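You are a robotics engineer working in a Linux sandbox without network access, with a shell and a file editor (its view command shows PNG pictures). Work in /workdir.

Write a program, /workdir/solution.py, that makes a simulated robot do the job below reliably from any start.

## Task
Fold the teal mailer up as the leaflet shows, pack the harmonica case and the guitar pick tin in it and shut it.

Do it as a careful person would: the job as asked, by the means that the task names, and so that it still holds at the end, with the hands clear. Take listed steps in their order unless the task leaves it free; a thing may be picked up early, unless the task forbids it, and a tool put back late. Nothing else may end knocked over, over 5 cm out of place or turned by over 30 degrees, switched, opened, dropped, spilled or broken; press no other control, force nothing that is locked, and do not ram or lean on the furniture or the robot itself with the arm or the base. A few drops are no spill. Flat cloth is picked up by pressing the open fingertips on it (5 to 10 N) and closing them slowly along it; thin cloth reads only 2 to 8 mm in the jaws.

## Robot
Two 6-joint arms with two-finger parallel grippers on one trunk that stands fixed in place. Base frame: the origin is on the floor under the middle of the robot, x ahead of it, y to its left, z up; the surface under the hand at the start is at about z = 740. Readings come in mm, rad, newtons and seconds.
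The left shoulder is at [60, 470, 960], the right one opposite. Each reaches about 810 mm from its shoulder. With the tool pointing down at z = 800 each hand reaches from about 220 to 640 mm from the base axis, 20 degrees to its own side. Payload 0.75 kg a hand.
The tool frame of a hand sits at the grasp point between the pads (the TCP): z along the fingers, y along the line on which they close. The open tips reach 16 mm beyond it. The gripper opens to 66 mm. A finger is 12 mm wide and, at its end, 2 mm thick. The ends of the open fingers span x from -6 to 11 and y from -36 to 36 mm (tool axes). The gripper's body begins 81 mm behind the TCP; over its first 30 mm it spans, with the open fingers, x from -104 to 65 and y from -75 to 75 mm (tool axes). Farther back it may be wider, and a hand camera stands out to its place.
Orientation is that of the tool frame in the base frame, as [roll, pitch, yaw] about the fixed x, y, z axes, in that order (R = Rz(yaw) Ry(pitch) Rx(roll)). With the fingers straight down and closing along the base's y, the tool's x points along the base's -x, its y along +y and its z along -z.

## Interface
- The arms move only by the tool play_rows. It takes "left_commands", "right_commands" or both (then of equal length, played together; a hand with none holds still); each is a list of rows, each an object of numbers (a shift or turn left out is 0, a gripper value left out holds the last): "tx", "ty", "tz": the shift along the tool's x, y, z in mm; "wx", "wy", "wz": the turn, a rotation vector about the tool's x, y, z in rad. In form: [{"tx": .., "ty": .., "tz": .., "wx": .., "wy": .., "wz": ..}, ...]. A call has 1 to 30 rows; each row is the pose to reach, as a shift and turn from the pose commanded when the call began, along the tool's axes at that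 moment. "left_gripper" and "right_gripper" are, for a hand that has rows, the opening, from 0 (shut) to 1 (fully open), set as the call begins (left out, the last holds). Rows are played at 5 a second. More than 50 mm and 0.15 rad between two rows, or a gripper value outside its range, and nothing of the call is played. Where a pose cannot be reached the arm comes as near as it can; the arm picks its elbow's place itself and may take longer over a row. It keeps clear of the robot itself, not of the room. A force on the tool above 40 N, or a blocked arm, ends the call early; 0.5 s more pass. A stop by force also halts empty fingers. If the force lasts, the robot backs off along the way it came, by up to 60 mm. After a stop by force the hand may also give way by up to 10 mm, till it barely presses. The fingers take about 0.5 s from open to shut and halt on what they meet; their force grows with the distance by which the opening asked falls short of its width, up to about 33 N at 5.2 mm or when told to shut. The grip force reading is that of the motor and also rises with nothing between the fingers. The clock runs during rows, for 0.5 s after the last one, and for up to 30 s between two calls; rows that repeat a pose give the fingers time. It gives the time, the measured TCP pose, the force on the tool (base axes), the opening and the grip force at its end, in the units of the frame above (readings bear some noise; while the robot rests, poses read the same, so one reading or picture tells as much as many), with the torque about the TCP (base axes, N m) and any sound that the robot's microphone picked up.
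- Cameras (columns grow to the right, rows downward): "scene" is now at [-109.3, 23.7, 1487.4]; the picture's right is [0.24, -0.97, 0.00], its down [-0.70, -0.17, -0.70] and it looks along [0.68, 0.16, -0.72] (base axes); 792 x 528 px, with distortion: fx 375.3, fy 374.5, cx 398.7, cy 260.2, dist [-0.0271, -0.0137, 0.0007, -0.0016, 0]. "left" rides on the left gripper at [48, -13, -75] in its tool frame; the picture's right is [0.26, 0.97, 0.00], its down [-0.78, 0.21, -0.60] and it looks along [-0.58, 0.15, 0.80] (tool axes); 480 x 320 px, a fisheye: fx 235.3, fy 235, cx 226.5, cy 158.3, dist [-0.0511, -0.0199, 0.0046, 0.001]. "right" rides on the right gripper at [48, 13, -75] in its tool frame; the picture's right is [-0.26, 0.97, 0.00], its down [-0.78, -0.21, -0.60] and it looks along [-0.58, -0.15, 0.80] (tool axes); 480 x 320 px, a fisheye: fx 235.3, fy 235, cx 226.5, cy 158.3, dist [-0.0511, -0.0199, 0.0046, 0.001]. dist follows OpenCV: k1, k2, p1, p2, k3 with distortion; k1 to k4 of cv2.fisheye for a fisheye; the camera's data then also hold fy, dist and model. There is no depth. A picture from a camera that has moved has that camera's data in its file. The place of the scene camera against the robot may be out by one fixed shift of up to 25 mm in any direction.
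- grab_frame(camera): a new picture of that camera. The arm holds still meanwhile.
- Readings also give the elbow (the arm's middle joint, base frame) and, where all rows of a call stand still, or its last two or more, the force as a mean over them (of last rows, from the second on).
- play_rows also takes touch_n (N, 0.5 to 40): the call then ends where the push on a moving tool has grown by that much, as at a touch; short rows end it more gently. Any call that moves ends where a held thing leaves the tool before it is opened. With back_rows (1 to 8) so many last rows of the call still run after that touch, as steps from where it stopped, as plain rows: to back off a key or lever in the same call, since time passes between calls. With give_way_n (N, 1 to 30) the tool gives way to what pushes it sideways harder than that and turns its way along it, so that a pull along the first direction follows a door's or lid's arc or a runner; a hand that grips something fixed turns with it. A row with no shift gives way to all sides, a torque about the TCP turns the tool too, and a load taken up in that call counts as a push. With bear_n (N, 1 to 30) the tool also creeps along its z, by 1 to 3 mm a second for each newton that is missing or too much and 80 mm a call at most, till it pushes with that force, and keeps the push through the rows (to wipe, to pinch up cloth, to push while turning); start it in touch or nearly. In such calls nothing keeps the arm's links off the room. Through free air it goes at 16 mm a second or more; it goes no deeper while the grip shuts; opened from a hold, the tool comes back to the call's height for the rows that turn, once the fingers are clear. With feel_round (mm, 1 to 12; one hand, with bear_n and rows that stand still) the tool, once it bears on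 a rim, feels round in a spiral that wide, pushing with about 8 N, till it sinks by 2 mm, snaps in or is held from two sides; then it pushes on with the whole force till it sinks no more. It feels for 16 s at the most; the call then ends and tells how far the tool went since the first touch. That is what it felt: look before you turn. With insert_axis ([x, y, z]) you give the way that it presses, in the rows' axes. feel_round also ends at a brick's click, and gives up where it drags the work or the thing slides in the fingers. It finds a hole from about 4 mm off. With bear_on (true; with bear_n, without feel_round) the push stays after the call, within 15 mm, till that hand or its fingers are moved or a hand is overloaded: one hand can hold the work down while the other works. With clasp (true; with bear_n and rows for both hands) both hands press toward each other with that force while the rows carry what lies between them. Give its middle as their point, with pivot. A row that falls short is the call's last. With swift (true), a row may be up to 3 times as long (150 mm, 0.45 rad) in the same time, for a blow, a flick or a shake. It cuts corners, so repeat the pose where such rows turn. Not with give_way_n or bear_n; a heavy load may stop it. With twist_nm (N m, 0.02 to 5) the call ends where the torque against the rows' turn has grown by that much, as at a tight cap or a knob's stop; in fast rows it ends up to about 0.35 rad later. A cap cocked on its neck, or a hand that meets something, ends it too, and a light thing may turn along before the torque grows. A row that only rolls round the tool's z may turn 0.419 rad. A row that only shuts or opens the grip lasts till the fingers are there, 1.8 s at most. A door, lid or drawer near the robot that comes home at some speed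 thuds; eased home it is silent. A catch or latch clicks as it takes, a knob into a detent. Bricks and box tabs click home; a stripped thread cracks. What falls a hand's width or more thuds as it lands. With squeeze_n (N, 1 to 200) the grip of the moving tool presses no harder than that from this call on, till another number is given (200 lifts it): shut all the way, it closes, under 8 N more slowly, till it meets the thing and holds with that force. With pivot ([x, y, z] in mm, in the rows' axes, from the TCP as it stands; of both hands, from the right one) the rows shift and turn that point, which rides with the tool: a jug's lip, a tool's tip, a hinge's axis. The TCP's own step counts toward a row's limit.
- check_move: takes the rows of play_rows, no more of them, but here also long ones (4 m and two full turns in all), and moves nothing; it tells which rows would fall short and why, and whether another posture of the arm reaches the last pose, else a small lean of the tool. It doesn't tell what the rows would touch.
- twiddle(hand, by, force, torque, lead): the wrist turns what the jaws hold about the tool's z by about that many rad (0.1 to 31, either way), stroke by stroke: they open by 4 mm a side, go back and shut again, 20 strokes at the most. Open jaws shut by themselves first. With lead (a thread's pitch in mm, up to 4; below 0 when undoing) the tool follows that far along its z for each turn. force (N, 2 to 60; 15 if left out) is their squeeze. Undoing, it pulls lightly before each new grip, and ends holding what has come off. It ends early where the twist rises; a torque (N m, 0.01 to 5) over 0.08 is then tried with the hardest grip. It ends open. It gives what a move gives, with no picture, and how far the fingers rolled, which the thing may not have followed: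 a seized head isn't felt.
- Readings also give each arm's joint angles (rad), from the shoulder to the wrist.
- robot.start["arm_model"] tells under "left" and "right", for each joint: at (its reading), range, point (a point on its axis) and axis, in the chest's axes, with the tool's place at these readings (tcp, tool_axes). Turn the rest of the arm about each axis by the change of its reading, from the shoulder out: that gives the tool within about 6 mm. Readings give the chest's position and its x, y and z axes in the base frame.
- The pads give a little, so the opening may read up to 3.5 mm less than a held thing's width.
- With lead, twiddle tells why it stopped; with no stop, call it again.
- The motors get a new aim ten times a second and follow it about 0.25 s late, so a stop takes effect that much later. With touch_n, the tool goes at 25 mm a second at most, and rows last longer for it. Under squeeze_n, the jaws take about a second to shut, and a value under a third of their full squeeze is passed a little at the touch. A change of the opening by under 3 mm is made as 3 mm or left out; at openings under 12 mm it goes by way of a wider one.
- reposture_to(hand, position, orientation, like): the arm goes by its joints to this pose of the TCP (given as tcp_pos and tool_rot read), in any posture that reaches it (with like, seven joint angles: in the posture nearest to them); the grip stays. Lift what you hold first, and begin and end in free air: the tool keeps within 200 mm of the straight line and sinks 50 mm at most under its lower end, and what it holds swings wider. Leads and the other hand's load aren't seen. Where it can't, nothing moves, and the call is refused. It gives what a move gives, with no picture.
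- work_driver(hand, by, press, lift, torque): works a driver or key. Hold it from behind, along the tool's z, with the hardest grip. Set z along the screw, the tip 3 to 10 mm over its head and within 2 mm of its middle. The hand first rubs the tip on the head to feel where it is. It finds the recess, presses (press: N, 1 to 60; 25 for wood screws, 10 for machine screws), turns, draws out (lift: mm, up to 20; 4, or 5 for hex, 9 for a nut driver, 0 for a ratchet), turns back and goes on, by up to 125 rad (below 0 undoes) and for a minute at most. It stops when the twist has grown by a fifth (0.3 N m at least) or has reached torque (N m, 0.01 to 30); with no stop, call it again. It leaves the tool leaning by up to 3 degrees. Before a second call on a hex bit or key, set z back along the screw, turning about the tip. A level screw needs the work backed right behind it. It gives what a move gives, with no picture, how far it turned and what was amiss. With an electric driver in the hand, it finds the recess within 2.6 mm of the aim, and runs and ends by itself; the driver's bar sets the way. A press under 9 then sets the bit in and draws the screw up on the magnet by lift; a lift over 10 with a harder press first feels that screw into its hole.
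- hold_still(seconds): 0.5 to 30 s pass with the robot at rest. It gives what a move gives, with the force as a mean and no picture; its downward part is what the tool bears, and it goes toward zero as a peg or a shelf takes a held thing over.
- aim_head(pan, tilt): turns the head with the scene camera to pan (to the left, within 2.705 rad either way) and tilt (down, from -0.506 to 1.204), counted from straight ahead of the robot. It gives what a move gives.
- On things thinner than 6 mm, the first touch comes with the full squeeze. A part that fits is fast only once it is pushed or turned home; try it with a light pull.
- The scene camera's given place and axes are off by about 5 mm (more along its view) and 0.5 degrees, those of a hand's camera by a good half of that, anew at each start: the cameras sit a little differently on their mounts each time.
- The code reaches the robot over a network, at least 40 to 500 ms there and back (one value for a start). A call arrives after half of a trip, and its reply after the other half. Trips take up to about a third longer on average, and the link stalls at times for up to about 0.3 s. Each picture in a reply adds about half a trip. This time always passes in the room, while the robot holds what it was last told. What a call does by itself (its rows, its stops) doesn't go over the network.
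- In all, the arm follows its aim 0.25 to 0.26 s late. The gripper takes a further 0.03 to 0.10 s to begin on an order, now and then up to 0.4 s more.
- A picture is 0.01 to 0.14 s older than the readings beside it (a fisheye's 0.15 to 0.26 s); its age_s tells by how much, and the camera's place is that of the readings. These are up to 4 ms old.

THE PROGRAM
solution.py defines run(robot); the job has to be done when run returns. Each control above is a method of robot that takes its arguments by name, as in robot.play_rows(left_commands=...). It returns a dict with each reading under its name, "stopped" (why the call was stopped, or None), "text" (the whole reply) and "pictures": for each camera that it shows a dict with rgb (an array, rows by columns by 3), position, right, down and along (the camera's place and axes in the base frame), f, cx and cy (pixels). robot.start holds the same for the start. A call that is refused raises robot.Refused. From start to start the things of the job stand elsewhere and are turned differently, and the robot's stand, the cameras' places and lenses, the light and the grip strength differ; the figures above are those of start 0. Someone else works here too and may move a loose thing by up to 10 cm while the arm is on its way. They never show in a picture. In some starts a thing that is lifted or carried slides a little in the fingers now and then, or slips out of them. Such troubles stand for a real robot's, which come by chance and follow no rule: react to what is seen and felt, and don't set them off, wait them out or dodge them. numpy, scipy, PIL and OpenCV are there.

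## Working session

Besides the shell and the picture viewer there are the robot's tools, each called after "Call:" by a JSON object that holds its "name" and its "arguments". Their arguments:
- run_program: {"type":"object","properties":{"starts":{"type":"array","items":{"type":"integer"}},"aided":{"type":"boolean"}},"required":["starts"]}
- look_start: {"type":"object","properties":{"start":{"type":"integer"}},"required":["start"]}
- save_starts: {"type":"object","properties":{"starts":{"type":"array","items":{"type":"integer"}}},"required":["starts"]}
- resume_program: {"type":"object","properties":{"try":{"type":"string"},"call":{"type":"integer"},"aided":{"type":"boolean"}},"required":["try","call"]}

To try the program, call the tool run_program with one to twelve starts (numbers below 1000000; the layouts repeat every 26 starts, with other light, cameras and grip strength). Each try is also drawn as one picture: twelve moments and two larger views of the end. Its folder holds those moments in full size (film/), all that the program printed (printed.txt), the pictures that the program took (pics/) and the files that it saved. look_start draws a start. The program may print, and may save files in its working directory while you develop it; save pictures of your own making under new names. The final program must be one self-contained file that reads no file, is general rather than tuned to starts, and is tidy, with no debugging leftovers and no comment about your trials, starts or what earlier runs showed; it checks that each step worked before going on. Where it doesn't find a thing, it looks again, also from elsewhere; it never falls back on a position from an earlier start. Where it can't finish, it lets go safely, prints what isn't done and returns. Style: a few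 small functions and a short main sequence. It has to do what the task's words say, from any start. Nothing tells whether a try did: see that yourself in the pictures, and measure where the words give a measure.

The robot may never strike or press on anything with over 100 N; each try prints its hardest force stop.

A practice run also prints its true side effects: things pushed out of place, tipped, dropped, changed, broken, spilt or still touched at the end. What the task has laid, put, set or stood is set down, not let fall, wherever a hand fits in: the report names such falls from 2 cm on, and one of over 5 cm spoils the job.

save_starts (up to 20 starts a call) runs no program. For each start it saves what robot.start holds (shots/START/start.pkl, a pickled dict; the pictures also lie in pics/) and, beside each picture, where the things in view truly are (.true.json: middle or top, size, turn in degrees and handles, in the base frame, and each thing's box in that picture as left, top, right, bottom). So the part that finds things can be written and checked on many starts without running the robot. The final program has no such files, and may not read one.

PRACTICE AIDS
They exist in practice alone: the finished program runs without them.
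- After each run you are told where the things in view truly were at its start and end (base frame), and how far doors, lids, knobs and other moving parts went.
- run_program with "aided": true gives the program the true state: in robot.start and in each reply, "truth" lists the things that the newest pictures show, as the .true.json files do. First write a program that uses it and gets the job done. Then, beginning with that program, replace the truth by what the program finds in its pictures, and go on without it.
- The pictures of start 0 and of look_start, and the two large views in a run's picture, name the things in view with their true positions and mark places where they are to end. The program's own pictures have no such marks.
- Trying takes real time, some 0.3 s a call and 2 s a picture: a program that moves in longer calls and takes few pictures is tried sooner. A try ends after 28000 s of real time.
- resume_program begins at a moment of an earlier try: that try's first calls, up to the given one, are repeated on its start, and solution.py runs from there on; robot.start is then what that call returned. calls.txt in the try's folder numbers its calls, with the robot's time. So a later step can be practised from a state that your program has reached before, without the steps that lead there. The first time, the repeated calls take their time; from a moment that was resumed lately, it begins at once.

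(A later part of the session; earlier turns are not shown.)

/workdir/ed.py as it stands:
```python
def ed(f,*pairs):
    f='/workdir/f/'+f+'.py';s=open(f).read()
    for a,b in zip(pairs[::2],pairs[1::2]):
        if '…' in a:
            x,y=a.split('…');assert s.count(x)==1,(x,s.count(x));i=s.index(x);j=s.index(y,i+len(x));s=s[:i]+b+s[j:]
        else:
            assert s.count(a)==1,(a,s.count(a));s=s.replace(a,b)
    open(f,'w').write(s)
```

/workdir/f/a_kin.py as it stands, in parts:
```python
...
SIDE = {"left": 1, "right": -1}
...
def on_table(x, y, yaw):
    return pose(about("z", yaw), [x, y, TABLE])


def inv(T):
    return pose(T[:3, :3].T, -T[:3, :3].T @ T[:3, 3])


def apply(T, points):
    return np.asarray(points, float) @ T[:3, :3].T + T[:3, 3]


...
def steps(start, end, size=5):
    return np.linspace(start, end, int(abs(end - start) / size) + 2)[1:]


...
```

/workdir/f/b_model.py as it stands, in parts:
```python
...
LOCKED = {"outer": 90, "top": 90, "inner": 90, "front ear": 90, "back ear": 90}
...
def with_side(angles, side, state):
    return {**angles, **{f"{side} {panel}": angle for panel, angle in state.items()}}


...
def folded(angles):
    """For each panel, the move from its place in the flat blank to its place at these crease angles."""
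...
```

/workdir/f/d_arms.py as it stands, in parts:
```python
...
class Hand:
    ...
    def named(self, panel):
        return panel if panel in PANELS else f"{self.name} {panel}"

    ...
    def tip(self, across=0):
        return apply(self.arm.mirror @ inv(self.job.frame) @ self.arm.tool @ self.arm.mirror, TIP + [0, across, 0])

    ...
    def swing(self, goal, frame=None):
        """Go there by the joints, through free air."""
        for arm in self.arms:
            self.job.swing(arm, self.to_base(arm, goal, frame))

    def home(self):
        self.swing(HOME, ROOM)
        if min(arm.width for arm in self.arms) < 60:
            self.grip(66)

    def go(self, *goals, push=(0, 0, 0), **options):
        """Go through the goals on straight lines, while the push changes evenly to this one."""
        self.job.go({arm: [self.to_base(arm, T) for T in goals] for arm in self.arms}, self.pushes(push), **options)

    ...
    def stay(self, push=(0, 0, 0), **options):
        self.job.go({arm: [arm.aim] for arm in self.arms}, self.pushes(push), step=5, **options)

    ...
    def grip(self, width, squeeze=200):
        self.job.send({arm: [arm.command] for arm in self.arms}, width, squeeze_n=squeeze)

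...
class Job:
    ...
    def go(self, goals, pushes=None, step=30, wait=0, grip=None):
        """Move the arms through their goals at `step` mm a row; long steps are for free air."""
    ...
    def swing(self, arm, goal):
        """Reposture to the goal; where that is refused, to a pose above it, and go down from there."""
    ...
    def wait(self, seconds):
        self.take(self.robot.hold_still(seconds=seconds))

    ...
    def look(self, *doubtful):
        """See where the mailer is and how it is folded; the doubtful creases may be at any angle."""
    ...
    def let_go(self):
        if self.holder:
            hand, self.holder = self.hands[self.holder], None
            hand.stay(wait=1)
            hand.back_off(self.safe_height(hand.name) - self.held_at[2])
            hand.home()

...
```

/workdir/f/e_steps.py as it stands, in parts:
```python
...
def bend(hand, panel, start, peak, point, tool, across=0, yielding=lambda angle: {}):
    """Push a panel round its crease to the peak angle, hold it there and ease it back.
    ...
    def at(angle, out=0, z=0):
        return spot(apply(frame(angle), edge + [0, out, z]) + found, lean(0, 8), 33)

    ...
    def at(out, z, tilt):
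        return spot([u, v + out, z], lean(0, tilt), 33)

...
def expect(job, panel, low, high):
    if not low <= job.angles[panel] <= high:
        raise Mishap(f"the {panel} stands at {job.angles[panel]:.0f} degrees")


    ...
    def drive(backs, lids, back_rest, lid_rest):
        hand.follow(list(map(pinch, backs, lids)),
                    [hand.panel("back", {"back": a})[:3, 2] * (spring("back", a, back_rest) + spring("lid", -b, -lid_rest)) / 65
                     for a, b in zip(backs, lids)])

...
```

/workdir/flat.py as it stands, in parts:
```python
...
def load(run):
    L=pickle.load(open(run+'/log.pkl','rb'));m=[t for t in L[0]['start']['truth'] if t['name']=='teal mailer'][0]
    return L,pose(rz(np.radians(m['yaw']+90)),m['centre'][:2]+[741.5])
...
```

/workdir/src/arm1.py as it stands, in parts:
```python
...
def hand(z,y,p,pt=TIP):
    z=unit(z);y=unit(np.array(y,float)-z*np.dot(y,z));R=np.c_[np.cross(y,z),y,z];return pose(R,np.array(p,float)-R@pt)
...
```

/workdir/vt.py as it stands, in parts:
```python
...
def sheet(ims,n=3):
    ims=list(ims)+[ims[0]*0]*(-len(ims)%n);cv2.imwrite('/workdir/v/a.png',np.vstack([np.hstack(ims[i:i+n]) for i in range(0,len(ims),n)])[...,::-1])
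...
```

```bash
cd /workdir && python3 - <<'E'
from ed import ed
ed('e_steps','if (hand.tip(33)[1:] < [v - 8, 5]).all():','if hand.tip(33)[1] < v - 8:','''step=15)
        hand.job.look()
    raise''','''step=15)
        hand.job.look(hand.named(panel))
    raise''')
E
./res 043_start7 'fold the side' "TRACE=('fold the side','fold the left w','pa','pu','tu','pr');MISHAPS=0"
```

```text
t 579.1
358 579.1 s reposture_to

359 579.3 s grab_frame

360 579.6 s grab_frame
```

Call:
{"name": "resume_program", "arguments": {"try": "043_start7", "call": 360, "aided": true}}

```text
start 7: the program ran to its end; ended at 625 s after 46 calls; force stops 1, the hardest at 42 N; side effects: parcel right side is still touched; parcel right inner is still touched; parcel left side is still touched; parcel left inner is still touched; picture: runs/044_start7/film.png
truly, at the start (base frame, mm): teal mailer middle [370.0, 9.0, 741.0], turned -58.0 degrees; harmonica case middle [336.0, 350.0, 751.0], turned -66.0 degrees; teal mailer inside top [373.0, 11.0, 743.0], turned -58.0 degrees; guitar pick tin middle [345.0, -268.0, 749.0], turned -44.0 degrees; teal mailer left outer wall middle [306.0, 111.0, 741.0], turned to -0.0 degrees (shut 90.0, open 0.0); teal mailer left wall top middle [286.0, 142.0, 741.0], turned to 0.0 degrees (shut 90.0, open 0.0); teal mailer left back ear middle [384.0, 146.0, 741.0], turned to 0.0 degrees (shut 90.0, open 0.0); teal mailer left inner wall middle [268.0, 172.0, 741.0], turned to 0.0 degrees (shut 90.0, open 0.0); teal mailer right front ear middle [356.0, -128.0, 741.0], turned to -0.0 degrees (shut 90.0, open 0.0); teal mailer front wall middle [297.0, -37.0, 741.0], turned to 0.0 degrees (shut 90.0, open 0.0); teal mailer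 left front ear middle [240.0, 56.0, 741.0], turned to -0.0 degrees (shut 90.0, open 0.0); teal mailer right outer wall middle [434.0, -93.0, 741.0], turned to -0.0 degrees (shut 90.0, open 0.0); teal mailer left lid wing middle [461.0, 186.0, 741.0], turned to 0.0 degrees (shut 90.0, open 0.0); teal mailer right wall top middle [453.0, -124.0, 741.0], turned to 0.0 degrees (shut 90.0, open 0.0); teal mailer back wall middle [443.0, 55.0, 741.0], turned to -0.0 degrees (shut 90.0, open 0.0); teal mailer right inner wall middle [472.0, -154.0, 741.0], turned to 0.0 degrees (shut 90.0, open 0.0)
truly, at the end (base frame, mm): teal mailer middle [324.0, 52.0, 847.0], turned -86.0 degrees; harmonica case middle [337.0, 427.0, 751.0], turned -66.0 degrees; teal mailer inside top [329.0, 52.0, 847.0], turned -86.0 degrees; guitar pick tin middle [335.0, -427.0, 751.0], turned -45.0 degrees; teal mailer left front ear middle [298.0, 142.0, 877.0], turned to 89.5 degrees (shut 90.0, open 0.0); teal mailer right outer wall middle [341.0, -30.0, 891.0], turned to 89.8 degrees (shut 90.0, open 0.0); teal mailer right inner wall middle [342.0, -17.0, 894.0], turned to 115.0 degrees (shut 90.0, open 0.0); teal mailer left outer wall middle [330.0, 144.0, 862.0], turned to 90.0 degrees (shut 90.0, open 0.0); teal mailer left inner wall middle [334.0, 131.0, 871.0], turned to 121.1 degrees (shut 90.0, open 0.0); teal mailer right front ear middle [308.0, -26.0, 905.0], turned to 89.5 degrees (shut 90.0, open 0.0); teal mailer left wall top middle [343.0, 148.0, 895.0], turned to 40.9 degrees (shut 90.0, open 0.0); teal mailer right wall top middle [353.0, -21.0, 922.0], turned to 52.7 degrees (shut 90.0, open 0.0); teal mailer right back ear middle [376.0, -26.0, 880.0], turned to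 89.4 degrees (shut 90.0, open 0.0); teal mailer left back ear middle [365.0, 142.0, 852.0], turned to 89.5 degrees (shut 90.0, open 0.0); teal mailer front wall middle [280.0, 57.0, 897.0], turned to 80.5 degrees (shut 90.0, open 0.0); teal mailer back wall middle [392.0, 57.0, 855.0], turned to 79.5 degrees (shut 90.0, open 0.0)
truly, parts that move: teal mailer left outer wall turns from 90 (shut) to 0 (open) degrees: -0 at the start, -0 to 91.8 on the way, 90 at the end; teal mailer left wall top turns from 90 (shut) to 0 (open) degrees: 0 at the start, 0 to 67.7 on the way, 40.9 at the end; teal mailer left back ear turns from 90 (shut) to 0 (open) degrees: 0 at the start, -77.4 to 172 on the way, 89.5 at the end; teal mailer left inner wall turns from 90 (shut) to 0 (open) degrees: 0 at the start, 0 to 123.3 on the way, 121.1 at the end; teal mailer right front ear turns from 90 (shut) to 0 (open) degrees: -0 at the start, -30.8 to 172 on the way, 89.5 at the end; teal mailer front wall turns from 90 (shut) to 0 (open) degrees: 0 at the start, 0 to 147.9 on the way, 80.5 at the end; teal mailer left front ear turns from 90 (shut) to 0 (open) degrees: -0 at the start, -30.7 to 172 on the way, 89.5 at the end; teal mailer right outer wall turns from 90 (shut) to 0 (open) degrees: -0 at the start, -0 to 91.5 on the way, 89.8 at the end
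```

```bash
cd /workdir; ./rep 044 'fold the side' resume | cut -c1-200 | sed -n 1,60p
```

```text
== 044_start7 t=624
   580                
   581                 l -83,220,139 lag 0,0,1 F 0,-0,1 w65.4 r -0,12,5 lag 0,-0,0 F -2,2,20 w0.0
   582                 r -30,31,83 lag 5,-2,17 F 3,-5,-1 w0.0
   585                 r -79,231,140 lag 0,-1,-0 F 4,-0,-2 w0.0
   586                 r -78,231,141 lag -1,-1,-1 F 1,-1,1 w65.4
           [-4. -3. -0.]  ri 6 li 7 rt 18 lt 15 lo 49 ro 48 lfe 98 rfe 98 rbe 99 lbe 98
 586 resume                 406 2 -1 e-1,1,-0 |  | SEEN ri 27(6) rt 0(18) 
 586 fold side walls        406 2 -1 e-1,1,-0 |  | SEEN ri 27(6) rt 0(18) 
   590 fold_sides:8    l -82,221,139 lag 1,0,1 F -0,1,1 w54.6 r -72,230,140 lag 0,-1,0 F -1,0,-1 w54.6
           [ 1. -1.  0.]  
   592 fold_sides:9    l -11,214,84 lag 1,-1,1 F -2,1,2 w54.6
           [ 1. -1.  0.]  
   594 fold_sides:9    r -11,214,84 lag 1,-1,1 F -3,1,2 w54.6
           [ 1. -1.  0.]  
   595 fold_sides:10   l -12,189,66 lag 2,-0,0 F -2,1,2 w54.6 r -11,189,66 lag 1,-0,0 F -2,1,2 w54.6
           [ 1. -1.  0.]  
   598 fold_sides:11   l -16,80,71 lag 6,4,1 F -1,3,-2 w54.2 r -14,80,73 lag 4,4,-1 F -0,2,-3 w54.6
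           [ 1. -3.  0.]  ri 11 li 11 rt 30 lt 26 lo 91 ro 91 FR 85
   601 fold_sides:12   l -14,66,52 lag 5,3,3 F -2,3,3 w54.6 r -12,66,52 lag 4,2,3 F -2,3,4 w54.6
           [ 3. -3.  0.]  ri 37 li 36 rt 68 lt 68 lfe 108 rfe 107 rbe 102 lbe 102 BA 75
   602 fold_sides:13   l -14,64,44 lag 5,4,1 F 1,-0,4 w54.6 r -13,67,41 lag 4,2,4 F 1,-0,4 w54.6
           [ 3. -3.  0.]  ri 55 li 50 rt 63 lt 64
   604 fold_sides:14   l -17,73,39 lag 9,6,3 F -1,-0,5 w31.9 r -15,76,36 lag 7,3,5 F -0,1,3 w31.9
           [-0. -3.  1.]  ri 90 li 86 rt 55 lt 56 lfe 96 rfe 96 rbe 92 lbe 93
   606 fold_sides:15   l -13,73,23 lag 5,4,-0 F -5,5,7 w32.5 r -10,74,22 lag 2,3,0 F -3,5,5 w32.5
           [ 1. -2.  1.]  ri 101 li 100 rt 52 lt 53 lfe 92 rfe 92 rbe 89 lbe 89
   608 fold_sides:16   l -11,85,20 lag 3,-1,4 F -3,3,1 w8.4 r -11,84,20 lag 3,0,4 F -3,3,1 w8.7
           [ 2. -1.  0.] tilt 1 ri 124 li 123 rt 55 lt 56
   610 fold_sides:17   l -11,81,22 lag 3,3,3 F 0,-0,1 w15.8 r -11,82,21 lag 3,2,3 F -1,1,0 w14.9
           [ 2. -1.  0.]  li 121 rt 49 lt 49
   613 fold_sides:18   l -12,82,15 lag 4,2,3 F -1,-0,9 w16.4 r -11,81,15 lag 3,3,3 F -1,-1,10 w14.9
           [1. 0. 0.]  
   617 fold_sides:21   l -12,82,12 lag 4,2,5 F -1,-0,7 w14.9 r -12,82,12 lag 4,2,5 F -1,-1,8 w13.3
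           [1. 0. 0.]  rt 52 BA 79
   618 fold_sides:22   l -12,83,12 lag 4,1,6 F -1,1,1 w13.3 r -12,82,12 lag 4,2,5 F 0,-1,2 w13.0
           [ 1. -1.  0.]  lt 52
   620 fold_sides:23   l -12,83,12 lag 4,1,5 F -3,1,0 w22.6 r -12,82,12 lag 4,2,5 F -0,-2,0 w22.3
           [ 2. -1.  0.]  ri 120
   622 fold_sides:24   l -25,84,105 lag 5,4,1 F 2,-3,-2 w22.6 r -24,85,105 lag 3,4,1 F 0,-2,-3 w22.3
           [-16.  -1.   1.] tilt 18 FR 80
   624 fold_sides:25   l -103,129,126 lag 0,0,0 F -1,-2,0 w27.0 r -79,26,130 lag 0,-0,0 F -1,-3,0 w23.6
           [-81.  50.   4.] tilt 23 ri 115 lt 41
  !! 624 MISHAP fold the side walls: Mishap('stopped (left hand): the force on the tool passed its limit at 42 N (the readings are from after the stop); the commanded pose is now the measured one')
```

```bash
cd /workdir && ./hist 043 back front | cut -c1-420; ./hist 044 back front;  python3 - <<'E'
from vt import *
for r in ['044_start7','043_start7','043_start1','043_start15']:
  L=pickle.load(open('/workdir/runs/%s/log.pkl'%r,'rb'))
  print(r,[(int(e['t']),round(e['angles']['back']),round(e['angles']['front'])) for e in L if e['kind']=='look' and e['t']>200])
L=pickle.load(open('/workdir/runs/044_start7/log.pkl','rb'))
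ims=[]
for x in L:
    if x['kind']=='pic' and x['cam']=='scene' and 595<x['t']<611:
        im=cv2.imdecode(x['data']['rgb'],1);ims.append(cv2.resize(im[150:290,300:500],None,fx=3,fy=3,interpolation=cv2.INTER_CUBIC))
sheet(ims[:6],3)
E
```

```text
043_start1 back  135:39.5 177:35.5 206:87.3 224:86.7 262:86.0 305:85.2 357:85.8 446:82.6 594:83.7 598:84.2 639:82.3 641:87.5 649:86.7 670:91.2 828:86.1
043_start1 front  135:0.5 262:52.5 305:89.2 394:88.3 483:89.6 598:88.0 818:82.3
043_start15 back  166:36.0 181:35.3 208:87.0 223:86.6 257:86.0 271:85.6 296:84.6 342:81.6 627:82.3 635:79.6
043_start15 front  257:53.6 296:89.4 456:89.9 629:89.5 632:82.6
043_start7 back  163:38.7 201:35.7 229:87.2 246:86.1 282:85.7 324:85.3 340:84.7 375:82.8 465:80.7 603:81.2 605:81.6 610:82.0 617:78.3
043_start7 front  282:54.1 324:86.2 500:86.7 531:84.9 603:84.5 614:82.0
044_start7 back  601:75.3 608:75.8 610:76.4 612:77.3 616:78.6 619:79.1 624:79.5
044_start7 front  598:85.4 601:84.8 621:80.5
044_start7 [(586, 75, 85), (586, 75, 85)]
043_start7 [(201, 36, 0), (229, 86, 0), (246, 85, 0), (282, 85, 55), (298, 85, 55), (324, 85, 86), (340, 85, 86), (375, 84, 85), (413, 84, 86), (429, 83, 86), (465, 82, 86), (500, 81, 86), (531, 81, 84), (547, 82, 85), (579, 81, 85), (588, 81, 84), (622, 81, 84), (622, 81, 84), (622, 81, 84)]
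043_start1 [(206, 87, 0), (224, 86, 0), (262, 86, 53), (278, 85, 53), (305, 86, 88), (322, 86, 85), (357, 87, 86), (394, 87, 86), (411, 87, 87), (446, 84, 87), (483, 84, 88), (516, 83, 89), (533, 84, 89), (565, 83, 89), (576, 84, 83), (610, 81, 87), (623, 85, 87), (657, 89, 87), (683, 94, 87), (693, 91, 87), (709, 91, 87), (738, 90, 87), (756, 93, 87), (782, 93, 87), (803, 91, 86), (818, 88, 82), (836, 88, 82), (850, 88, 82)]
043_start15 [(208, 87, -2), (223, 86, -2), (257, 86, 54), (271, 85, 54), (296, 85, 88), (311, 85, 88), (342, 83, 88), (375, 83, 89), (390, 84, 91), (422, 84, 87), (456, 84, 87), (486, 82, 88), (501, 83, 89), (517, 82, 89), (533, 82, 89), (549, 82, 89), (560, 83, 88), (573, 83, 88), (603, 82, 88), (611, 82, 88), (647, 82, 88), (647, 82, 88)]
```

View /workdir/v/a.png

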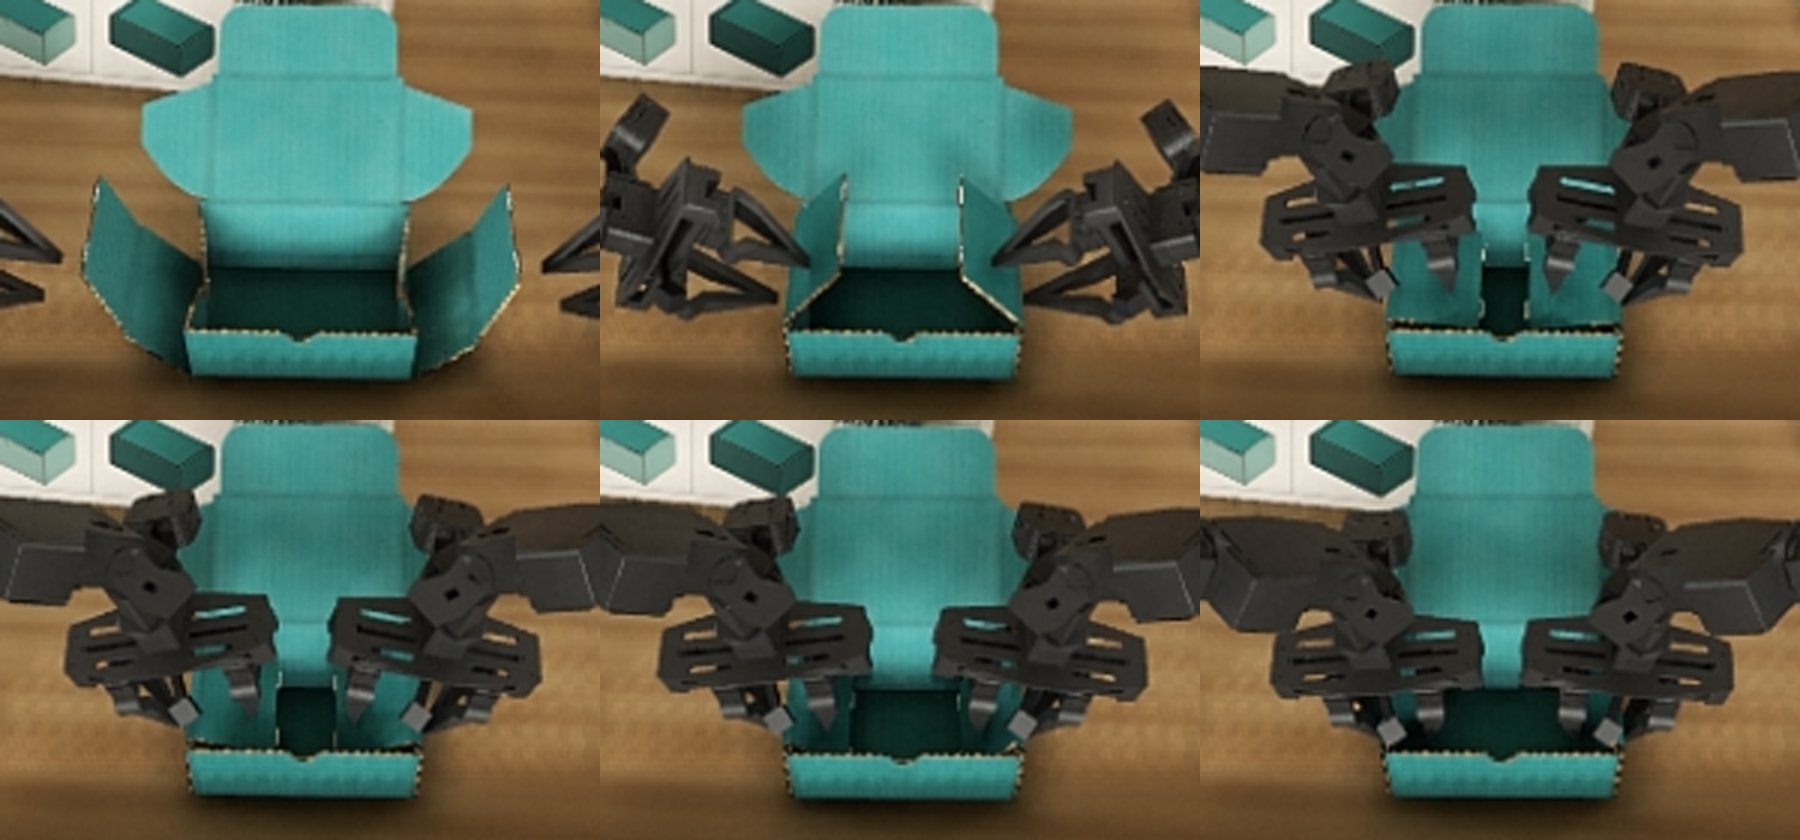

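```bash
cd /workdir
./rep 043 'fold the back' 'fold the front' | grep -E 'fold_back:(2[4-9]|3)|drive|sweep|bend|==' | cut -c1-150; python3 - <<'E'
from vt import *
for r in ['043_start7','043_start1','043_start15']:
  L=pickle.load(open('/workdir/runs/%s/log.pkl'%r,'rb'))
  M=[e for e in L if e['kind']=='move' and e['step']=='fold the back wall']
  i=[k for k,e in enumerate(M) if e['where'].startswith('fold_back') and e['arms']['left']['width']<7 and e['t']>150 and e['arms']['left']['width']>1]
  for k in i:
    e=M[k];T=inv(on_table(*e['place']))@e['arms']['left']['tool'];A=inv(on_table(*e['place']))@e['arms']['left']['aim']
    if k==i[0]: H=apply(inv(A),apply(folded({'back':62})['back'],[119,66,1.5]))
    h=apply(T,H);print(r,e['where'],h,np.degrees(np.arctan2(h[2]-1.5,h[0]-54)).round(),np.hypot(h[2]-1.5,h[0]-54).round())
E
```

```text
== 043_start1 t=851
   192 fold_back:27    l 7,67,77 lag 2,-1,-1 F 5,1,14 w2.2
   197 fold_back:29   
   201 fold_back:31    l 87,67,104 lag 2,-1,1 F -4,1,2 w2.2
   202 fold_back:32    l 88,67,103 lag 2,-1,3 F -4,2,4 w40.0
   204 fold_back:33    l 106,165,120 lag 0,-2,3 F 5,-1,-5 w40.0
   206 fold_back:34    l -71,220,141 lag -1,-0,-1 F 3,-1,-2 w40.0
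   207 fold_back:34    l -72,220,140 lag -0,-1,-0 F 3,0,-1 w66.0
   290 bend:13         l -0,50,36 lag -8,-9,-2 F -13,11,19 w0.0
   296 bend:15        
   300 bend:16         l -77,42,52 lag 1,-1,1 F -1,3,1 w0.0
== 043_start15 t=648
   194 fold_back:27    l 8,67,79 lag 0,-1,-2 F 3,5,17 w1.9
   200 fold_back:29   
   203 fold_back:31    l 88,67,106 lag 2,-1,-1 F -4,2,4 w1.9
   204 fold_back:32    l 88,67,105 lag 2,-1,-0 F -3,1,1 w39.9
   206 fold_back:33    l 108,164,121 lag -1,-1,1 F 5,-1,-3 w39.9
   208 fold_back:34    l -72,228,141 lag 0,1,-1 F 3,-0,-2 w39.9
   208 fold_back:34    l -73,228,141 lag 1,0,-1 F 2,-1,-2 w65.9
   282 bend:13         l 0,50,35 lag -9,-9,-1 F -13,11,18 w0.0
   287 bend:15        
   291 bend:16         l -77,40,52 lag 0,1,1 F -1,3,1 w0.0
== 043_start7 t=622
   214 fold_back:27    l 8,67,79 lag 0,-1,-2 F 6,0,16 w2.2
   220 fold_back:29   
   223 fold_back:31    l 88,67,105 lag 1,-1,1 F -4,2,3 w2.2
   224 fold_back:32    l 89,67,105 lag 0,-1,0 F -5,2,2 w40.0
   226 fold_back:33    l 106,164,123 lag -0,-1,-1 F 6,-2,-4 w40.0
   228 fold_back:34    l -69,226,140 lag -0,-0,-0 F 3,-0,-2 w40.0
   229 fold_back:34    l -70,227,141 lag 0,-1,-1 F 3,-1,-1 w66.0
   309 bend:13         l -4,42,38 lag -5,-1,-3 F -7,2,12 w0.0
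   315 bend:15        
   319 bend:16         l -75,42,53 lag -1,-1,0 F -1,3,1 w0.0
043_start7 fold_back:23 [85.3 66.8 59.9] 62.0 66.0
043_start7 fold_back:27 [-6.7 66.2 25.6] 158.0 65.0
043_start7 fold_back:29 [-7.4 66.1 24. ] 160.0 65.0
043_start7 fold_back:31 [49.3 67.4 66. ] 94.0 65.0
043_start1 fold_back:23 [84.1 67.  58.2] 62.0 64.0
043_start1 fold_back:27 [-8.  67.2 24.2] 160.0 66.0
043_start1 fold_back:29 [-8.8 66.9 22.5] 162.0 66.0
043_start1 fold_back:31 [48.4 67.5 65.5] 95.0 64.0
043_start15 fold_back:23 [85.3 67.3 60.7] 62.0 67.0
043_start15 fold_back:27 [-7.2 67.  26.2] 158.0 66.0
043_start15 fold_back:29 [-7.9 67.2 24.8] 159.0 66.0
043_start15 fold_back:31 [48.6 67.4 67.8] 95.0 67.0
```

```bash
cd /workdir && python3 - <<'E'
from ed import ed
ed('e_steps','''    backs = np.r_[steps(max(back, 62), 150), steps(150, 160, 2.5)]…    hand.grip(40)''','''    backs = np.r_[steps(max(back, 62), 150), steps(150, 165, 2.5)]
    drive(backs, np.clip(74 - backs, -86, lid), back, lid)
    job.angles.update({"back": 90, "lid": -47, "left back ear": -44, "right back ear": -44})
    job.wait(8)
    backs = steps(165, 96)
    drive(backs, np.interp(backs, [96, 165], [-46, -86]), 96, -46)
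''','expect(job, "back", 76, 97)','expect(job, "back", 84, 100)','bend(hand, "front", start, 146, point, tool)','bend(hand, "front", start, 147, point, tool)',
'expect(job, "front", 78, 100)','expect(job, "front", 82, 100)',
'''    hands = job.both
    job.let_go()
    job.look()
    hands.grip(55)…def drive_flap''','''    hands = job.both
    way_in = [at(200, 42, 65, 55), at(140, 42, 65, 55), at(98, 48, 60, 55), at(95, 48, 15, 55), at(95, 38, 15, 55)]
    job.let_go()
    job.look()
    hands.grip(55)
    hands.swing(at(225, 60, 65, 55))
    hands.go(way_in[0])
    hands.go(*way_in[1:3], push=[0, -3, 0], step=12)
    hands.go(*way_in[3:], push=[0, -2, -5], step=8, wait=5)
    hands.go(at(95, 38, 12, 32), push=[0, -2, -4], step=6, wait=1, grip=32)
    hands.go(at(93, 20, 8, 32), push=[0, -2, -3], step=6)
    hands.go(at(89, 22, 4, 10), push=[0, -1, -1], step=6, wait=4, grip=0)
    hands.grip(0, squeeze=12)
    hands.go(at(89, 17, 3, 10), push=[0, 0, -10], step=2, wait=4)
    for name in SIDE:
        job.angles = with_side(job.angles, name, LOCKED)
    job.wait(3)
    hands.grip(0, squeeze=6)
    hands.stay(wait=10)
    hands.grip(20)
    hands.go(at(95, 24, 8, 36), step=6, grip=36)
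    hands.go(at(97, 48, 15, 55), step=8, grip=55)
    hands.go(*way_in[2::-1], step=15)
    hands.home()
    job.look()
    for name in SIDE:
        expect(job, name + " inner", 80, 100)


''')
E
./build "TRACE=('fold the side','fold the left w','pa'+'ck','pu','tu','pr');MISHAPS=1" && PANELS=1 ONLY="fold the back,fold the side" python3 dry2.py 1 2 12
```

```text
[  1.6 -26.4   0.3]
The mailer is packed and shut.
== start 1 418 calls 4839 rows
   hands rail-d405: flick:17(24)
   l table: get_under:10(5) raise_wall:13(4) raise_wall:15(5)
   l jump: fold_sides:13(-0.34) fold_sides:27(-0.34)
   l cam/l inner: fold_sides:12(0) fold_sides:13(-1)
   r cam/r inner: fold_sides:12(0) fold_sides:13(-1)
   l rail/l inner: fold_sides:13(-1) fold_sides:14(0) fold_sides:15(-1) fold_sides:16(-1) fold_sides:17(-1) fold_sides:18(-1)
   r rail/r inner: fold_sides:13(-1) fold_sides:14(0) fold_sides:15(-1) fold_sides:16(-1) fold_sides:17(-1) fold_sides:18(-1)
   r jump: fold_sides:13(-0.34) fold_sides:27(-0.34)
   hands rail-rail: fold_sides:18(28) fold_sides:22(28) fold_sides:23(28) fold_sides:24(28)
[  3.6 -28.4   1.2]
The mailer is packed and shut.
== start 2 428 calls 4974 rows
   l table: get_under:10(5) raise_wall:13(4) raise_wall:15(5)
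   l jump: fold_sides:13(-0.34) fold_sides:27(-0.34)
   l cam/l inner: fold_sides:12(0) fold_sides:13(-1)
   r cam/r inner: fold_sides:12(0) fold_sides:13(-1)
   l rail/l inner: fold_sides:13(-1) fold_sides:14(0) fold_sides:15(-1) fold_sides:16(-1) fold_sides:17(-1) fold_sides:18(-1)
   r rail/r inner: fold_sides:13(-1) fold_sides:14(0) fold_sides:15(-1) fold_sides:16(-1) fold_sides:17(-1) fold_sides:18(-1)
   r jump: fold_sides:13(-0.34) fold_sides:27(-0.34)
   hands rail-rail: fold_sides:18(28) fold_sides:22(28) fold_sides:23(28) fold_sides:24(28)
[  1.5 -26.    3.3]
The mailer is packed and shut.
== start 12 428 calls 4982 rows
   l table: get_under:10(5) raise_wall:13(4) raise_wall:15(5)
   l jump: fold_sides:13(-0.34) fold_sides:27(-0.34)
   l cam/l inner: fold_sides:12(0) fold_sides:13(-1)
   r cam/r inner: fold_sides:12(0) fold_sides:13(-1)
   l rail/l inner: fold_sides:13(-1) fold_sides:14(0) fold_sides:15(-1) fold_sides:16(-1) fold_sides:17(-1) fold_sides:18(-1)
   r rail/r inner: fold_sides:13(-1) fold_sides:14(0) fold_sides:15(-1) fold_sides:16(-1) fold_sides:17(-1) fold_sides:18(-1)
   r jump: fold_sides:13(-0.34) fold_sides:27(-0.34)
   hands rail-rail: fold_sides:18(28) fold_sides:22(28) fold_sides:23(28) fold_sides:24(28)
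```

Call:
{"name": "run_program", "arguments": {"starts": [2,5,12,20], "aided": true}}

```text
start 2: the program ran to its end; ended at 596 s after 448 calls; force stops 0; side effects: none; picture: runs/045_start2/film.png
truly, at the start (base frame, mm): teal mailer middle [308.0, -106.0, 741.0], turned -132.0 degrees; harmonica case middle [432.0, 252.0, 751.0], turned 154.0 degrees; teal mailer inside top [311.0, -109.0, 743.0], turned -132.0 degrees; guitar pick tin middle [312.0, -372.0, 749.0], turned -19.0 degrees; teal mailer lid middle [434.0, -222.0, 741.0], turned to -0.0 degrees (shut 90.0, open 0.0); teal mailer right lid wing middle [366.0, -296.0, 741.0], turned to 0.0 degrees (shut 90.0, open 0.0); teal mailer tuck flap middle [494.0, -277.0, 741.0], turned to -0.0 degrees (shut 90.0, open 0.0); teal mailer left front ear middle [318.0, 32.0, 741.0], turned to -0.0 degrees (shut 90.0, open 0.0); teal mailer left outer wall middle [389.0, -17.0, 741.0], turned to -0.0 degrees (shut 90.0, open 0.0); teal mailer left wall top middle [414.0, 10.0, 741.0], turned to 0.0 degrees (shut 90.0, open 0.0); teal mailer back wall middle [372.0, -165.0, 741.0], turned to -0.0 degrees (shut 90.0, open 0.0); teal mailer right back ear middle [297.0, -244.0, 741.0], turned to 0.0 degrees (shut 90.0, open 0.0); teal mailer left inner wall middle [437.0, 36.0, 741.0], turned to 0.0 degrees (shut 90.0, open 0.0); teal mailer left lid wing middle [502.0, -147.0, 741.0], turned to 0.0 degrees (shut 90.0, open 0.0); teal mailer front wall middle [244.0, -48.0, 741.0], turned to 0.0 degrees (shut 90.0, open 0.0); teal mailer left back ear middle [444.0, -83.0, 741.0], turned to 0.0 degrees (shut 90.0, open 0.0)
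truly, at the end (base frame, mm): teal mailer middle [400.0, 6.0, 741.0], turned -91.0 degrees; harmonica case middle [336.0, 427.0, 751.0], turned 152.0 degrees; teal mailer inside top [404.0, 6.0, 743.0], turned -91.0 degrees; guitar pick tin middle [337.0, -425.0, 749.0], turned -19.0 degrees; teal mailer left wall top middle [402.0, 134.0, 796.0], turned to 56.4 degrees (shut 90.0, open 0.0); teal mailer right wall top middle [399.0, -122.0, 796.0], turned to 57.4 degrees (shut 90.0, open 0.0); teal mailer left inner wall middle [401.0, 105.0, 816.0], turned to 40.0 degrees (shut 90.0, open 0.0); teal mailer right inner wall middle [399.0, -94.0, 816.0], turned to 39.1 degrees (shut 90.0, open 0.0); teal mailer left outer wall middle [401.0, 115.0, 767.0], turned to 51.4 degrees (shut 90.0, open 0.0); teal mailer left front ear middle [370.0, 91.0, 773.0], turned to 89.4 degrees (shut 90.0, open 0.0); teal mailer right outer wall middle [399.0, -103.0, 767.0], turned to 51.4 degrees (shut 90.0, open 0.0); teal mailer right front ear middle [368.0, -79.0, 773.0], turned to 89.4 degrees (shut 90.0, open 0.0); teal mailer left back ear middle [434.0, 91.0, 774.0], turned to 88.3 degrees (shut 90.0, open 0.0); teal mailer left lid wing middle [497.0, 106.0, 844.0], turned to 1.2 degrees (shut 90.0, open 0.0); teal mailer right back ear middle [432.0, -80.0, 774.0], turned to 88.3 degrees (shut 90.0, open 0.0); teal mailer right lid wing middle [495.0, -96.0, 844.0], turned to 1.2 degrees (shut 90.0, open 0.0)
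truly, parts that move: teal mailer lid turns from 90 (shut) to 0 (open) degrees: -0 at the start, -77.9 to 1.4 on the way, -40.2 at the end; teal mailer right lid wing turns from 90 (shut) to 0 (open) degrees: 0 at the start, 0 to 6.1 on the way, 1.2 at the end; teal mailer tuck flap turns from 90 (shut) to 0 (open) degrees: -0 at the start, -0 to -0 on the way, 0 at the end; teal mailer left front ear turns from 90 (shut) to 0 (open) degrees: -0 at the start, -48.8 to 172 on the way, 89.4 at the end; teal mailer left outer wall turns from 90 (shut) to 0 (open) degrees: -0 at the start, -0 to 90.6 on the way, 51.4 at the end; teal mailer left wall top turns from 90 (shut) to 0 (open) degrees: 0 at the start, 0 to 98.1 on the way, 56.4 at the end; teal mailer back wall turns from 90 (shut) to 0 (open) degrees: -0 at the start, -0 to 160 on the way, 86 at the end; teal mailer right back ear turns from 90 (shut) to 0 (open) degrees: 0 at the start, -74.5 to 172 on the way, 88.3 at the end
fold the side walls: stopped in row 3 (left hand): the held thing left the tool; the commanded pose is now the measured one

start 5: the program ran to its end; ended at 863 s after 539 calls; force stops 0; side effects: guest napkin is still touched; picture: runs/045_start5/film.png
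truly, at the start (base frame, mm): teal mailer middle [342.0, 0.0, 741.0], turned -85.0 degrees; harmonica case middle [300.0, 343.0, 751.0], turned -178.0 degrees; teal mailer inside top [346.0, 1.0, 743.0], turned -85.0 degrees; guitar pick tin middle [305.0, -315.0, 749.0], turned 169.0 degrees; teal mailer right outer wall middle [351.0, -120.0, 741.0], turned to -0.0 degrees (shut 90.0, open 0.0); teal mailer right wall top middle [354.0, -156.0, 741.0], turned to 0.0 degrees (shut 90.0, open 0.0); teal mailer right front ear middle [266.0, -115.0, 741.0], turned to -0.0 degrees (shut 90.0, open 0.0); teal mailer right inner wall middle [357.0, -191.0, 741.0], turned to 0.0 degrees (shut 90.0, open 0.0); teal mailer right back ear middle [435.0, -101.0, 741.0], turned to 0.0 degrees (shut 90.0, open 0.0); teal mailer left front ear middle [248.0, 102.0, 741.0], turned to -0.0 degrees (shut 90.0, open 0.0); teal mailer front wall middle [256.0, -7.0, 741.0], turned to 0.0 degrees (shut 90.0, open 0.0); teal mailer left outer wall middle [332.0, 121.0, 741.0], turned to -0.0 degrees (shut 90.0, open 0.0); teal mailer left wall top middle [329.0, 157.0, 741.0], turned to 0.0 degrees (shut 90.0, open 0.0); teal mailer back wall middle [428.0, 7.0, 741.0], turned to -0.0 degrees (shut 90.0, open 0.0); teal mailer left inner wall middle [326.0, 192.0, 741.0], turned to 0.0 degrees (shut 90.0, open 0.0); teal mailer right lid wing middle [521.0, -86.0, 741.0], turned to 0.0 degrees (shut 90.0, open 0.0)
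truly, at the end (base frame, mm): teal mailer middle [430.0, 12.0, 741.0], turned -93.0 degrees; harmonica case middle [338.0, 424.0, 751.0], turned -178.0 degrees; teal mailer inside top [433.0, 12.0, 743.0], turned -93.0 degrees; guitar pick tin middle [427.0, -27.0, 752.0], turned 174.0 degrees; linen napkin middle [624.0, -476.0, 755.0], its own corners [[645.0, -468.0, 741.0], [653.0, -568.0, 743.0], [671.0, -563.0, 763.0], [610.0, -364.0, 741.0]], 25% lying open; teal mailer left wall top middle [435.0, 97.0, 807.0], turned to 80.0 degrees (shut 90.0, open 0.0); teal mailer left outer wall middle [435.0, 100.0, 774.0], turned to 89.6 degrees (shut 90.0, open 0.0); teal mailer left inner wall middle [434.0, 93.0, 776.0], turned to 99.2 degrees (shut 90.0, open 0.0); teal mailer left lid wing middle [506.0, 93.0, 861.0], turned to 70.1 degrees (shut 90.0, open 0.0); teal mailer front wall middle [375.0, 15.0, 774.0], turned to 89.3 degrees (shut 90.0, open 0.0); guest tray leaflet middle [867.0, -506.0, 873.0], turned -89.0 degrees; teal mailer back wall middle [484.0, 9.0, 774.0], turned to 89.3 degrees (shut 90.0, open 0.0); teal mailer lid middle [518.0, 7.0, 846.0], turned to -39.7 degrees (shut 90.0, open 0.0); teal mailer tuck flap middle [543.0, 5.0, 914.0], turned to 57.1 degrees (shut 90.0, open 0.0); teal mailer right wall top middle [425.0, -73.0, 807.0], turned to 80.2 degrees (shut 90.0, open 0.0); teal mailer right inner wall middle [425.0, -69.0, 776.0], turned to 99.1 degrees (shut 90.0, open 0.0)
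truly, parts that move: teal mailer right outer wall turns from 90 (shut) to 0 (open) degrees: -0 at the start, -0 to 91 on the way, 89.6 at the end; teal mailer right wall top turns from 90 (shut) to 0 (open) degrees: 0 at the start, 0 to 90.5 on the way, 80.2 at the end; teal mailer right front ear turns from 90 (shut) to 0 (open) degrees: -0 at the start, -56 to 172 on the way, 89.5 at the end; teal mailer right inner wall turns from 90 (shut) to 0 (open) degrees: 0 at the start, 0 to 109.7 on the way, 99.1 at the end; teal mailer right back ear turns from 90 (shut) to 0 (open) degrees: 0 at the start, -76 to 172 on the way, 89.5 at the end; teal mailer left front ear turns from 90 (shut) to 0 (open) degrees: -0 at the start, -56 to 172 on the way, 89.5 at the end; teal mailer front wall turns from 90 (shut) to 0 (open) degrees: 0 at the start, 0 to 154.3 on the way, 89.3 at the end; teal mailer left outer wall turns from 90 (shut) to 0 (open) degrees: -0 at the start, -0 to 90.6 on the way, 89.6 at the end
pack the pick tin: the guitar pick tin isn't seen in the mailer

start 12: the program ran to its end; ended at 744 s after 539 calls; force stops 0; side effects: pick tin is still touched; picture: runs/045_start12/film.png
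truly, at the start (base frame, mm): teal mailer middle [326.0, -19.0, 741.0], turned -69.0 degrees; harmonica case middle [279.0, 373.0, 751.0], turned -6.0 degrees; teal mailer inside top [330.0, -18.0, 743.0], turned -69.0 degrees; guitar pick tin middle [421.0, -290.0, 749.0], turned 99.0 degrees; teal mailer left wall top middle [271.0, 128.0, 741.0], turned to 0.0 degrees (shut 90.0, open 0.0); teal mailer left back ear middle [367.0, 113.0, 741.0], turned to 0.0 degrees (shut 90.0, open 0.0); teal mailer left inner wall middle [258.0, 161.0, 741.0], turned to 0.0 degrees (shut 90.0, open 0.0); teal mailer left outer wall middle [283.0, 94.0, 741.0], turned to -0.0 degrees (shut 90.0, open 0.0); teal mailer front wall middle [246.0, -49.0, 741.0], turned to 0.0 degrees (shut 90.0, open 0.0); teal mailer left lid wing middle [451.0, 136.0, 741.0], turned to 0.0 degrees (shut 90.0, open 0.0); teal mailer right front ear middle [285.0, -151.0, 741.0], turned to -0.0 degrees (shut 90.0, open 0.0); teal mailer left front ear middle [208.0, 53.0, 741.0], turned to -0.0 degrees (shut 90.0, open 0.0); teal mailer right outer wall middle [369.0, -132.0, 741.0], turned to -0.0 degrees (shut 90.0, open 0.0); teal mailer back wall middle [407.0, 12.0, 741.0], turned to -0.0 degrees (shut 90.0, open 0.0); teal mailer right wall top middle [382.0, -166.0, 741.0], turned to 0.0 degrees (shut 90.0, open 0.0); teal mailer lid middle [487.0, 42.0, 741.0], turned to -0.0 degrees (shut 90.0, open 0.0)
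truly, at the end (base frame, mm): teal mailer middle [408.0, -216.0, 741.0], turned -94.0 degrees; harmonica case middle [344.0, 424.0, 751.0], turned -6.0 degrees; teal mailer inside top [412.0, -217.0, 743.0], turned -94.0 degrees; guitar pick tin middle [411.0, -260.0, 779.0], turned 175.0 degrees; teal mailer right inner wall middle [403.0, -298.0, 776.0], turned to 99.8 degrees (shut 90.0, open 0.0); teal mailer right wall top middle [402.0, -301.0, 807.0], turned to 79.5 degrees (shut 90.0, open 0.0); teal mailer right outer wall middle [402.0, -305.0, 774.0], turned to 89.7 degrees (shut 90.0, open 0.0); teal mailer back wall middle [462.0, -220.0, 774.0], turned to 89.4 degrees (shut 90.0, open 0.0); teal mailer front wall middle [354.0, -213.0, 774.0], turned to 89.4 degrees (shut 90.0, open 0.0); teal mailer lid middle [498.0, -222.0, 845.0], turned to -42.2 degrees (shut 90.0, open 0.0); teal mailer right lid wing middle [477.0, -309.0, 859.0], turned to 61.9 degrees (shut 90.0, open 0.0); teal mailer left inner wall middle [413.0, -135.0, 776.0], turned to 99.6 degrees (shut 90.0, open 0.0); teal mailer left wall top middle [414.0, -131.0, 807.0], turned to 79.6 degrees (shut 90.0, open 0.0); teal mailer left back ear middle [444.0, -133.0, 773.0], turned to 89.5 degrees (shut 90.0, open 0.0); teal mailer left outer wall middle [414.0, -128.0, 774.0], turned to 89.7 degrees (shut 90.0, open 0.0); teal mailer left lid wing middle [488.0, -135.0, 860.0], turned to 67.6 degrees (shut 90.0, open 0.0)
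truly, parts that move: teal mailer left wall top turns from 90 (shut) to 0 (open) degrees: 0 at the start, 0 to 86.1 on the way, 79.6 at the end; teal mailer left back ear turns from 90 (shut) to 0 (open) degrees: 0 at the start, -73.8 to 172 on the way, 89.5 at the end; teal mailer left inner wall turns from 90 (shut) to 0 (open) degrees: 0 at the start, 0 to 107.2 on the way, 99.6 at the end; teal mailer left outer wall turns from 90 (shut) to 0 (open) degrees: -0 at the start, -0 to 90.6 on the way, 89.7 at the end; teal mailer front wall turns from 90 (shut) to 0 (open) degrees: 0 at the start, 0 to 153.2 on the way, 89.4 at the end; teal mailer left lid wing turns from 90 (shut) to 0 (open) degrees: 0 at the start, -1.5 to 118.2 on the way, 67.6 at the end; teal mailer right front ear turns from 90 (shut) to 0 (open) degrees: -0 at the start, -52.4 to 172 on the way, 89.5 at the end; teal mailer left front ear turns from 90 (shut) to 0 (open) degrees: -0 at the start, -52.4 to 172 on the way, 89.5 at the end
pack the pick tin: the guitar pick tin isn't seen in the mailer

start 20: the program ran to its end; ended at 665 s after 444 calls; force stops 0; side effects: none; picture: runs/045_start20/film.png
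truly, at the start (base frame, mm): teal mailer middle [363.0, -15.0, 741.0], turned -87.0 degrees; harmonica case middle [394.0, 390.0, 751.0], turned -150.0 degrees; teal mailer inside top [367.0, -15.0, 743.0], turned -87.0 degrees; guitar pick tin middle [342.0, -290.0, 750.0], turned 175.0 degrees; teal mailer left wall top middle [354.0, 142.0, 741.0], turned to 0.0 degrees (shut 90.0, open 0.0); teal mailer left outer wall middle [356.0, 106.0, 741.0], turned to -0.0 degrees (shut 90.0, open 0.0); teal mailer left inner wall middle [352.0, 177.0, 741.0], turned to 0.0 degrees (shut 90.0, open 0.0); teal mailer right front ear middle [285.0, -128.0, 741.0], turned to -0.0 degrees (shut 90.0, open 0.0); teal mailer left front ear middle [272.0, 89.0, 741.0], turned to -0.0 degrees (shut 90.0, open 0.0); teal mailer front wall middle [277.0, -20.0, 741.0], turned to 0.0 degrees (shut 90.0, open 0.0); teal mailer right outer wall middle [370.0, -136.0, 741.0], turned to -0.0 degrees (shut 90.0, open 0.0); teal mailer left back ear middle [442.0, 99.0, 741.0], turned to 0.0 degrees (shut 90.0, open 0.0); teal mailer right wall top middle [372.0, -171.0, 741.0], turned to 0.0 degrees (shut 90.0, open 0.0); teal mailer right inner wall middle [374.0, -207.0, 741.0], turned to 0.0 degrees (shut 90.0, open 0.0); teal mailer back wall middle [450.0, -10.0, 741.0], turned to -0.0 degrees (shut 90.0, open 0.0); teal mailer right back ear middle [454.0, -119.0, 741.0], turned to 0.0 degrees (shut 90.0, open 0.0)
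truly, at the end (base frame, mm): teal mailer middle [401.0, 7.0, 741.0], turned -89.0 degrees; harmonica case middle [333.0, 426.0, 751.0], turned -149.0 degrees; teal mailer inside top [405.0, 7.0, 743.0], turned -89.0 degrees; guitar pick tin middle [335.0, -425.0, 751.0], turned 175.0 degrees; teal mailer left wall top middle [398.0, 134.0, 796.0], turned to 57.0 degrees (shut 90.0, open 0.0); teal mailer right wall top middle [403.0, -121.0, 796.0], turned to 57.6 degrees (shut 90.0, open 0.0); teal mailer left inner wall middle [398.0, 106.0, 815.0], turned to 41.9 degrees (shut 90.0, open 0.0); teal mailer right inner wall middle [403.0, -92.0, 815.0], turned to 40.7 degrees (shut 90.0, open 0.0); teal mailer left outer wall middle [398.0, 115.0, 767.0], turned to 51.5 degrees (shut 90.0, open 0.0); teal mailer left front ear middle [368.0, 91.0, 773.0], turned to 89.2 degrees (shut 90.0, open 0.0); teal mailer right outer wall middle [403.0, -102.0, 767.0], turned to 51.6 degrees (shut 90.0, open 0.0); teal mailer right front ear middle [372.0, -79.0, 773.0], turned to 89.3 degrees (shut 90.0, open 0.0); teal mailer left back ear middle [431.0, 93.0, 774.0], turned to 88.1 degrees (shut 90.0, open 0.0); teal mailer left lid wing middle [495.0, 110.0, 843.0], turned to 1.2 degrees (shut 90.0, open 0.0); teal mailer right back ear middle [435.0, -78.0, 774.0], turned to 88.3 degrees (shut 90.0, open 0.0); teal mailer right lid wing middle [499.0, -92.0, 843.0], turned to 1.1 degrees (shut 90.0, open 0.0)
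truly, parts that move: teal mailer left wall top turns from 90 (shut) to 0 (open) degrees: 0 at the start, 0 to 98.5 on the way, 57 at the end; teal mailer left outer wall turns from 90 (shut) to 0 (open) degrees: -0 at the start, -0 to 90.6 on the way, 51.5 at the end; teal mailer left inner wall turns from 90 (shut) to 0 (open) degrees: 0 at the start, 0 to 73.5 on the way, 41.9 at the end; teal mailer right front ear turns from 90 (shut) to 0 (open) degrees: -0 at the start, -55.4 to 172 on the way, 89.3 at the end; teal mailer left front ear turns from 90 (shut) to 0 (open) degrees: -0 at the start, -55.4 to 172 on the way, 89.2 at the end; teal mailer front wall turns from 90 (shut) to 0 (open) degrees: 0 at the start, 0 to 154.1 on the way, 89.6 at the end; teal mailer right outer wall turns from 90 (shut) to 0 (open) degrees: -0 at the start, -0 to 90.7 on the way, 51.6 at the end; teal mailer left back ear turns from 90 (shut) to 0 (open) degrees: 0 at the start, -76.9 to 172 on the way, 88.1 at the end
fold the side walls: stopped in row 3 (left hand): the held thing left the tool; the commanded pose is now the measured one
```

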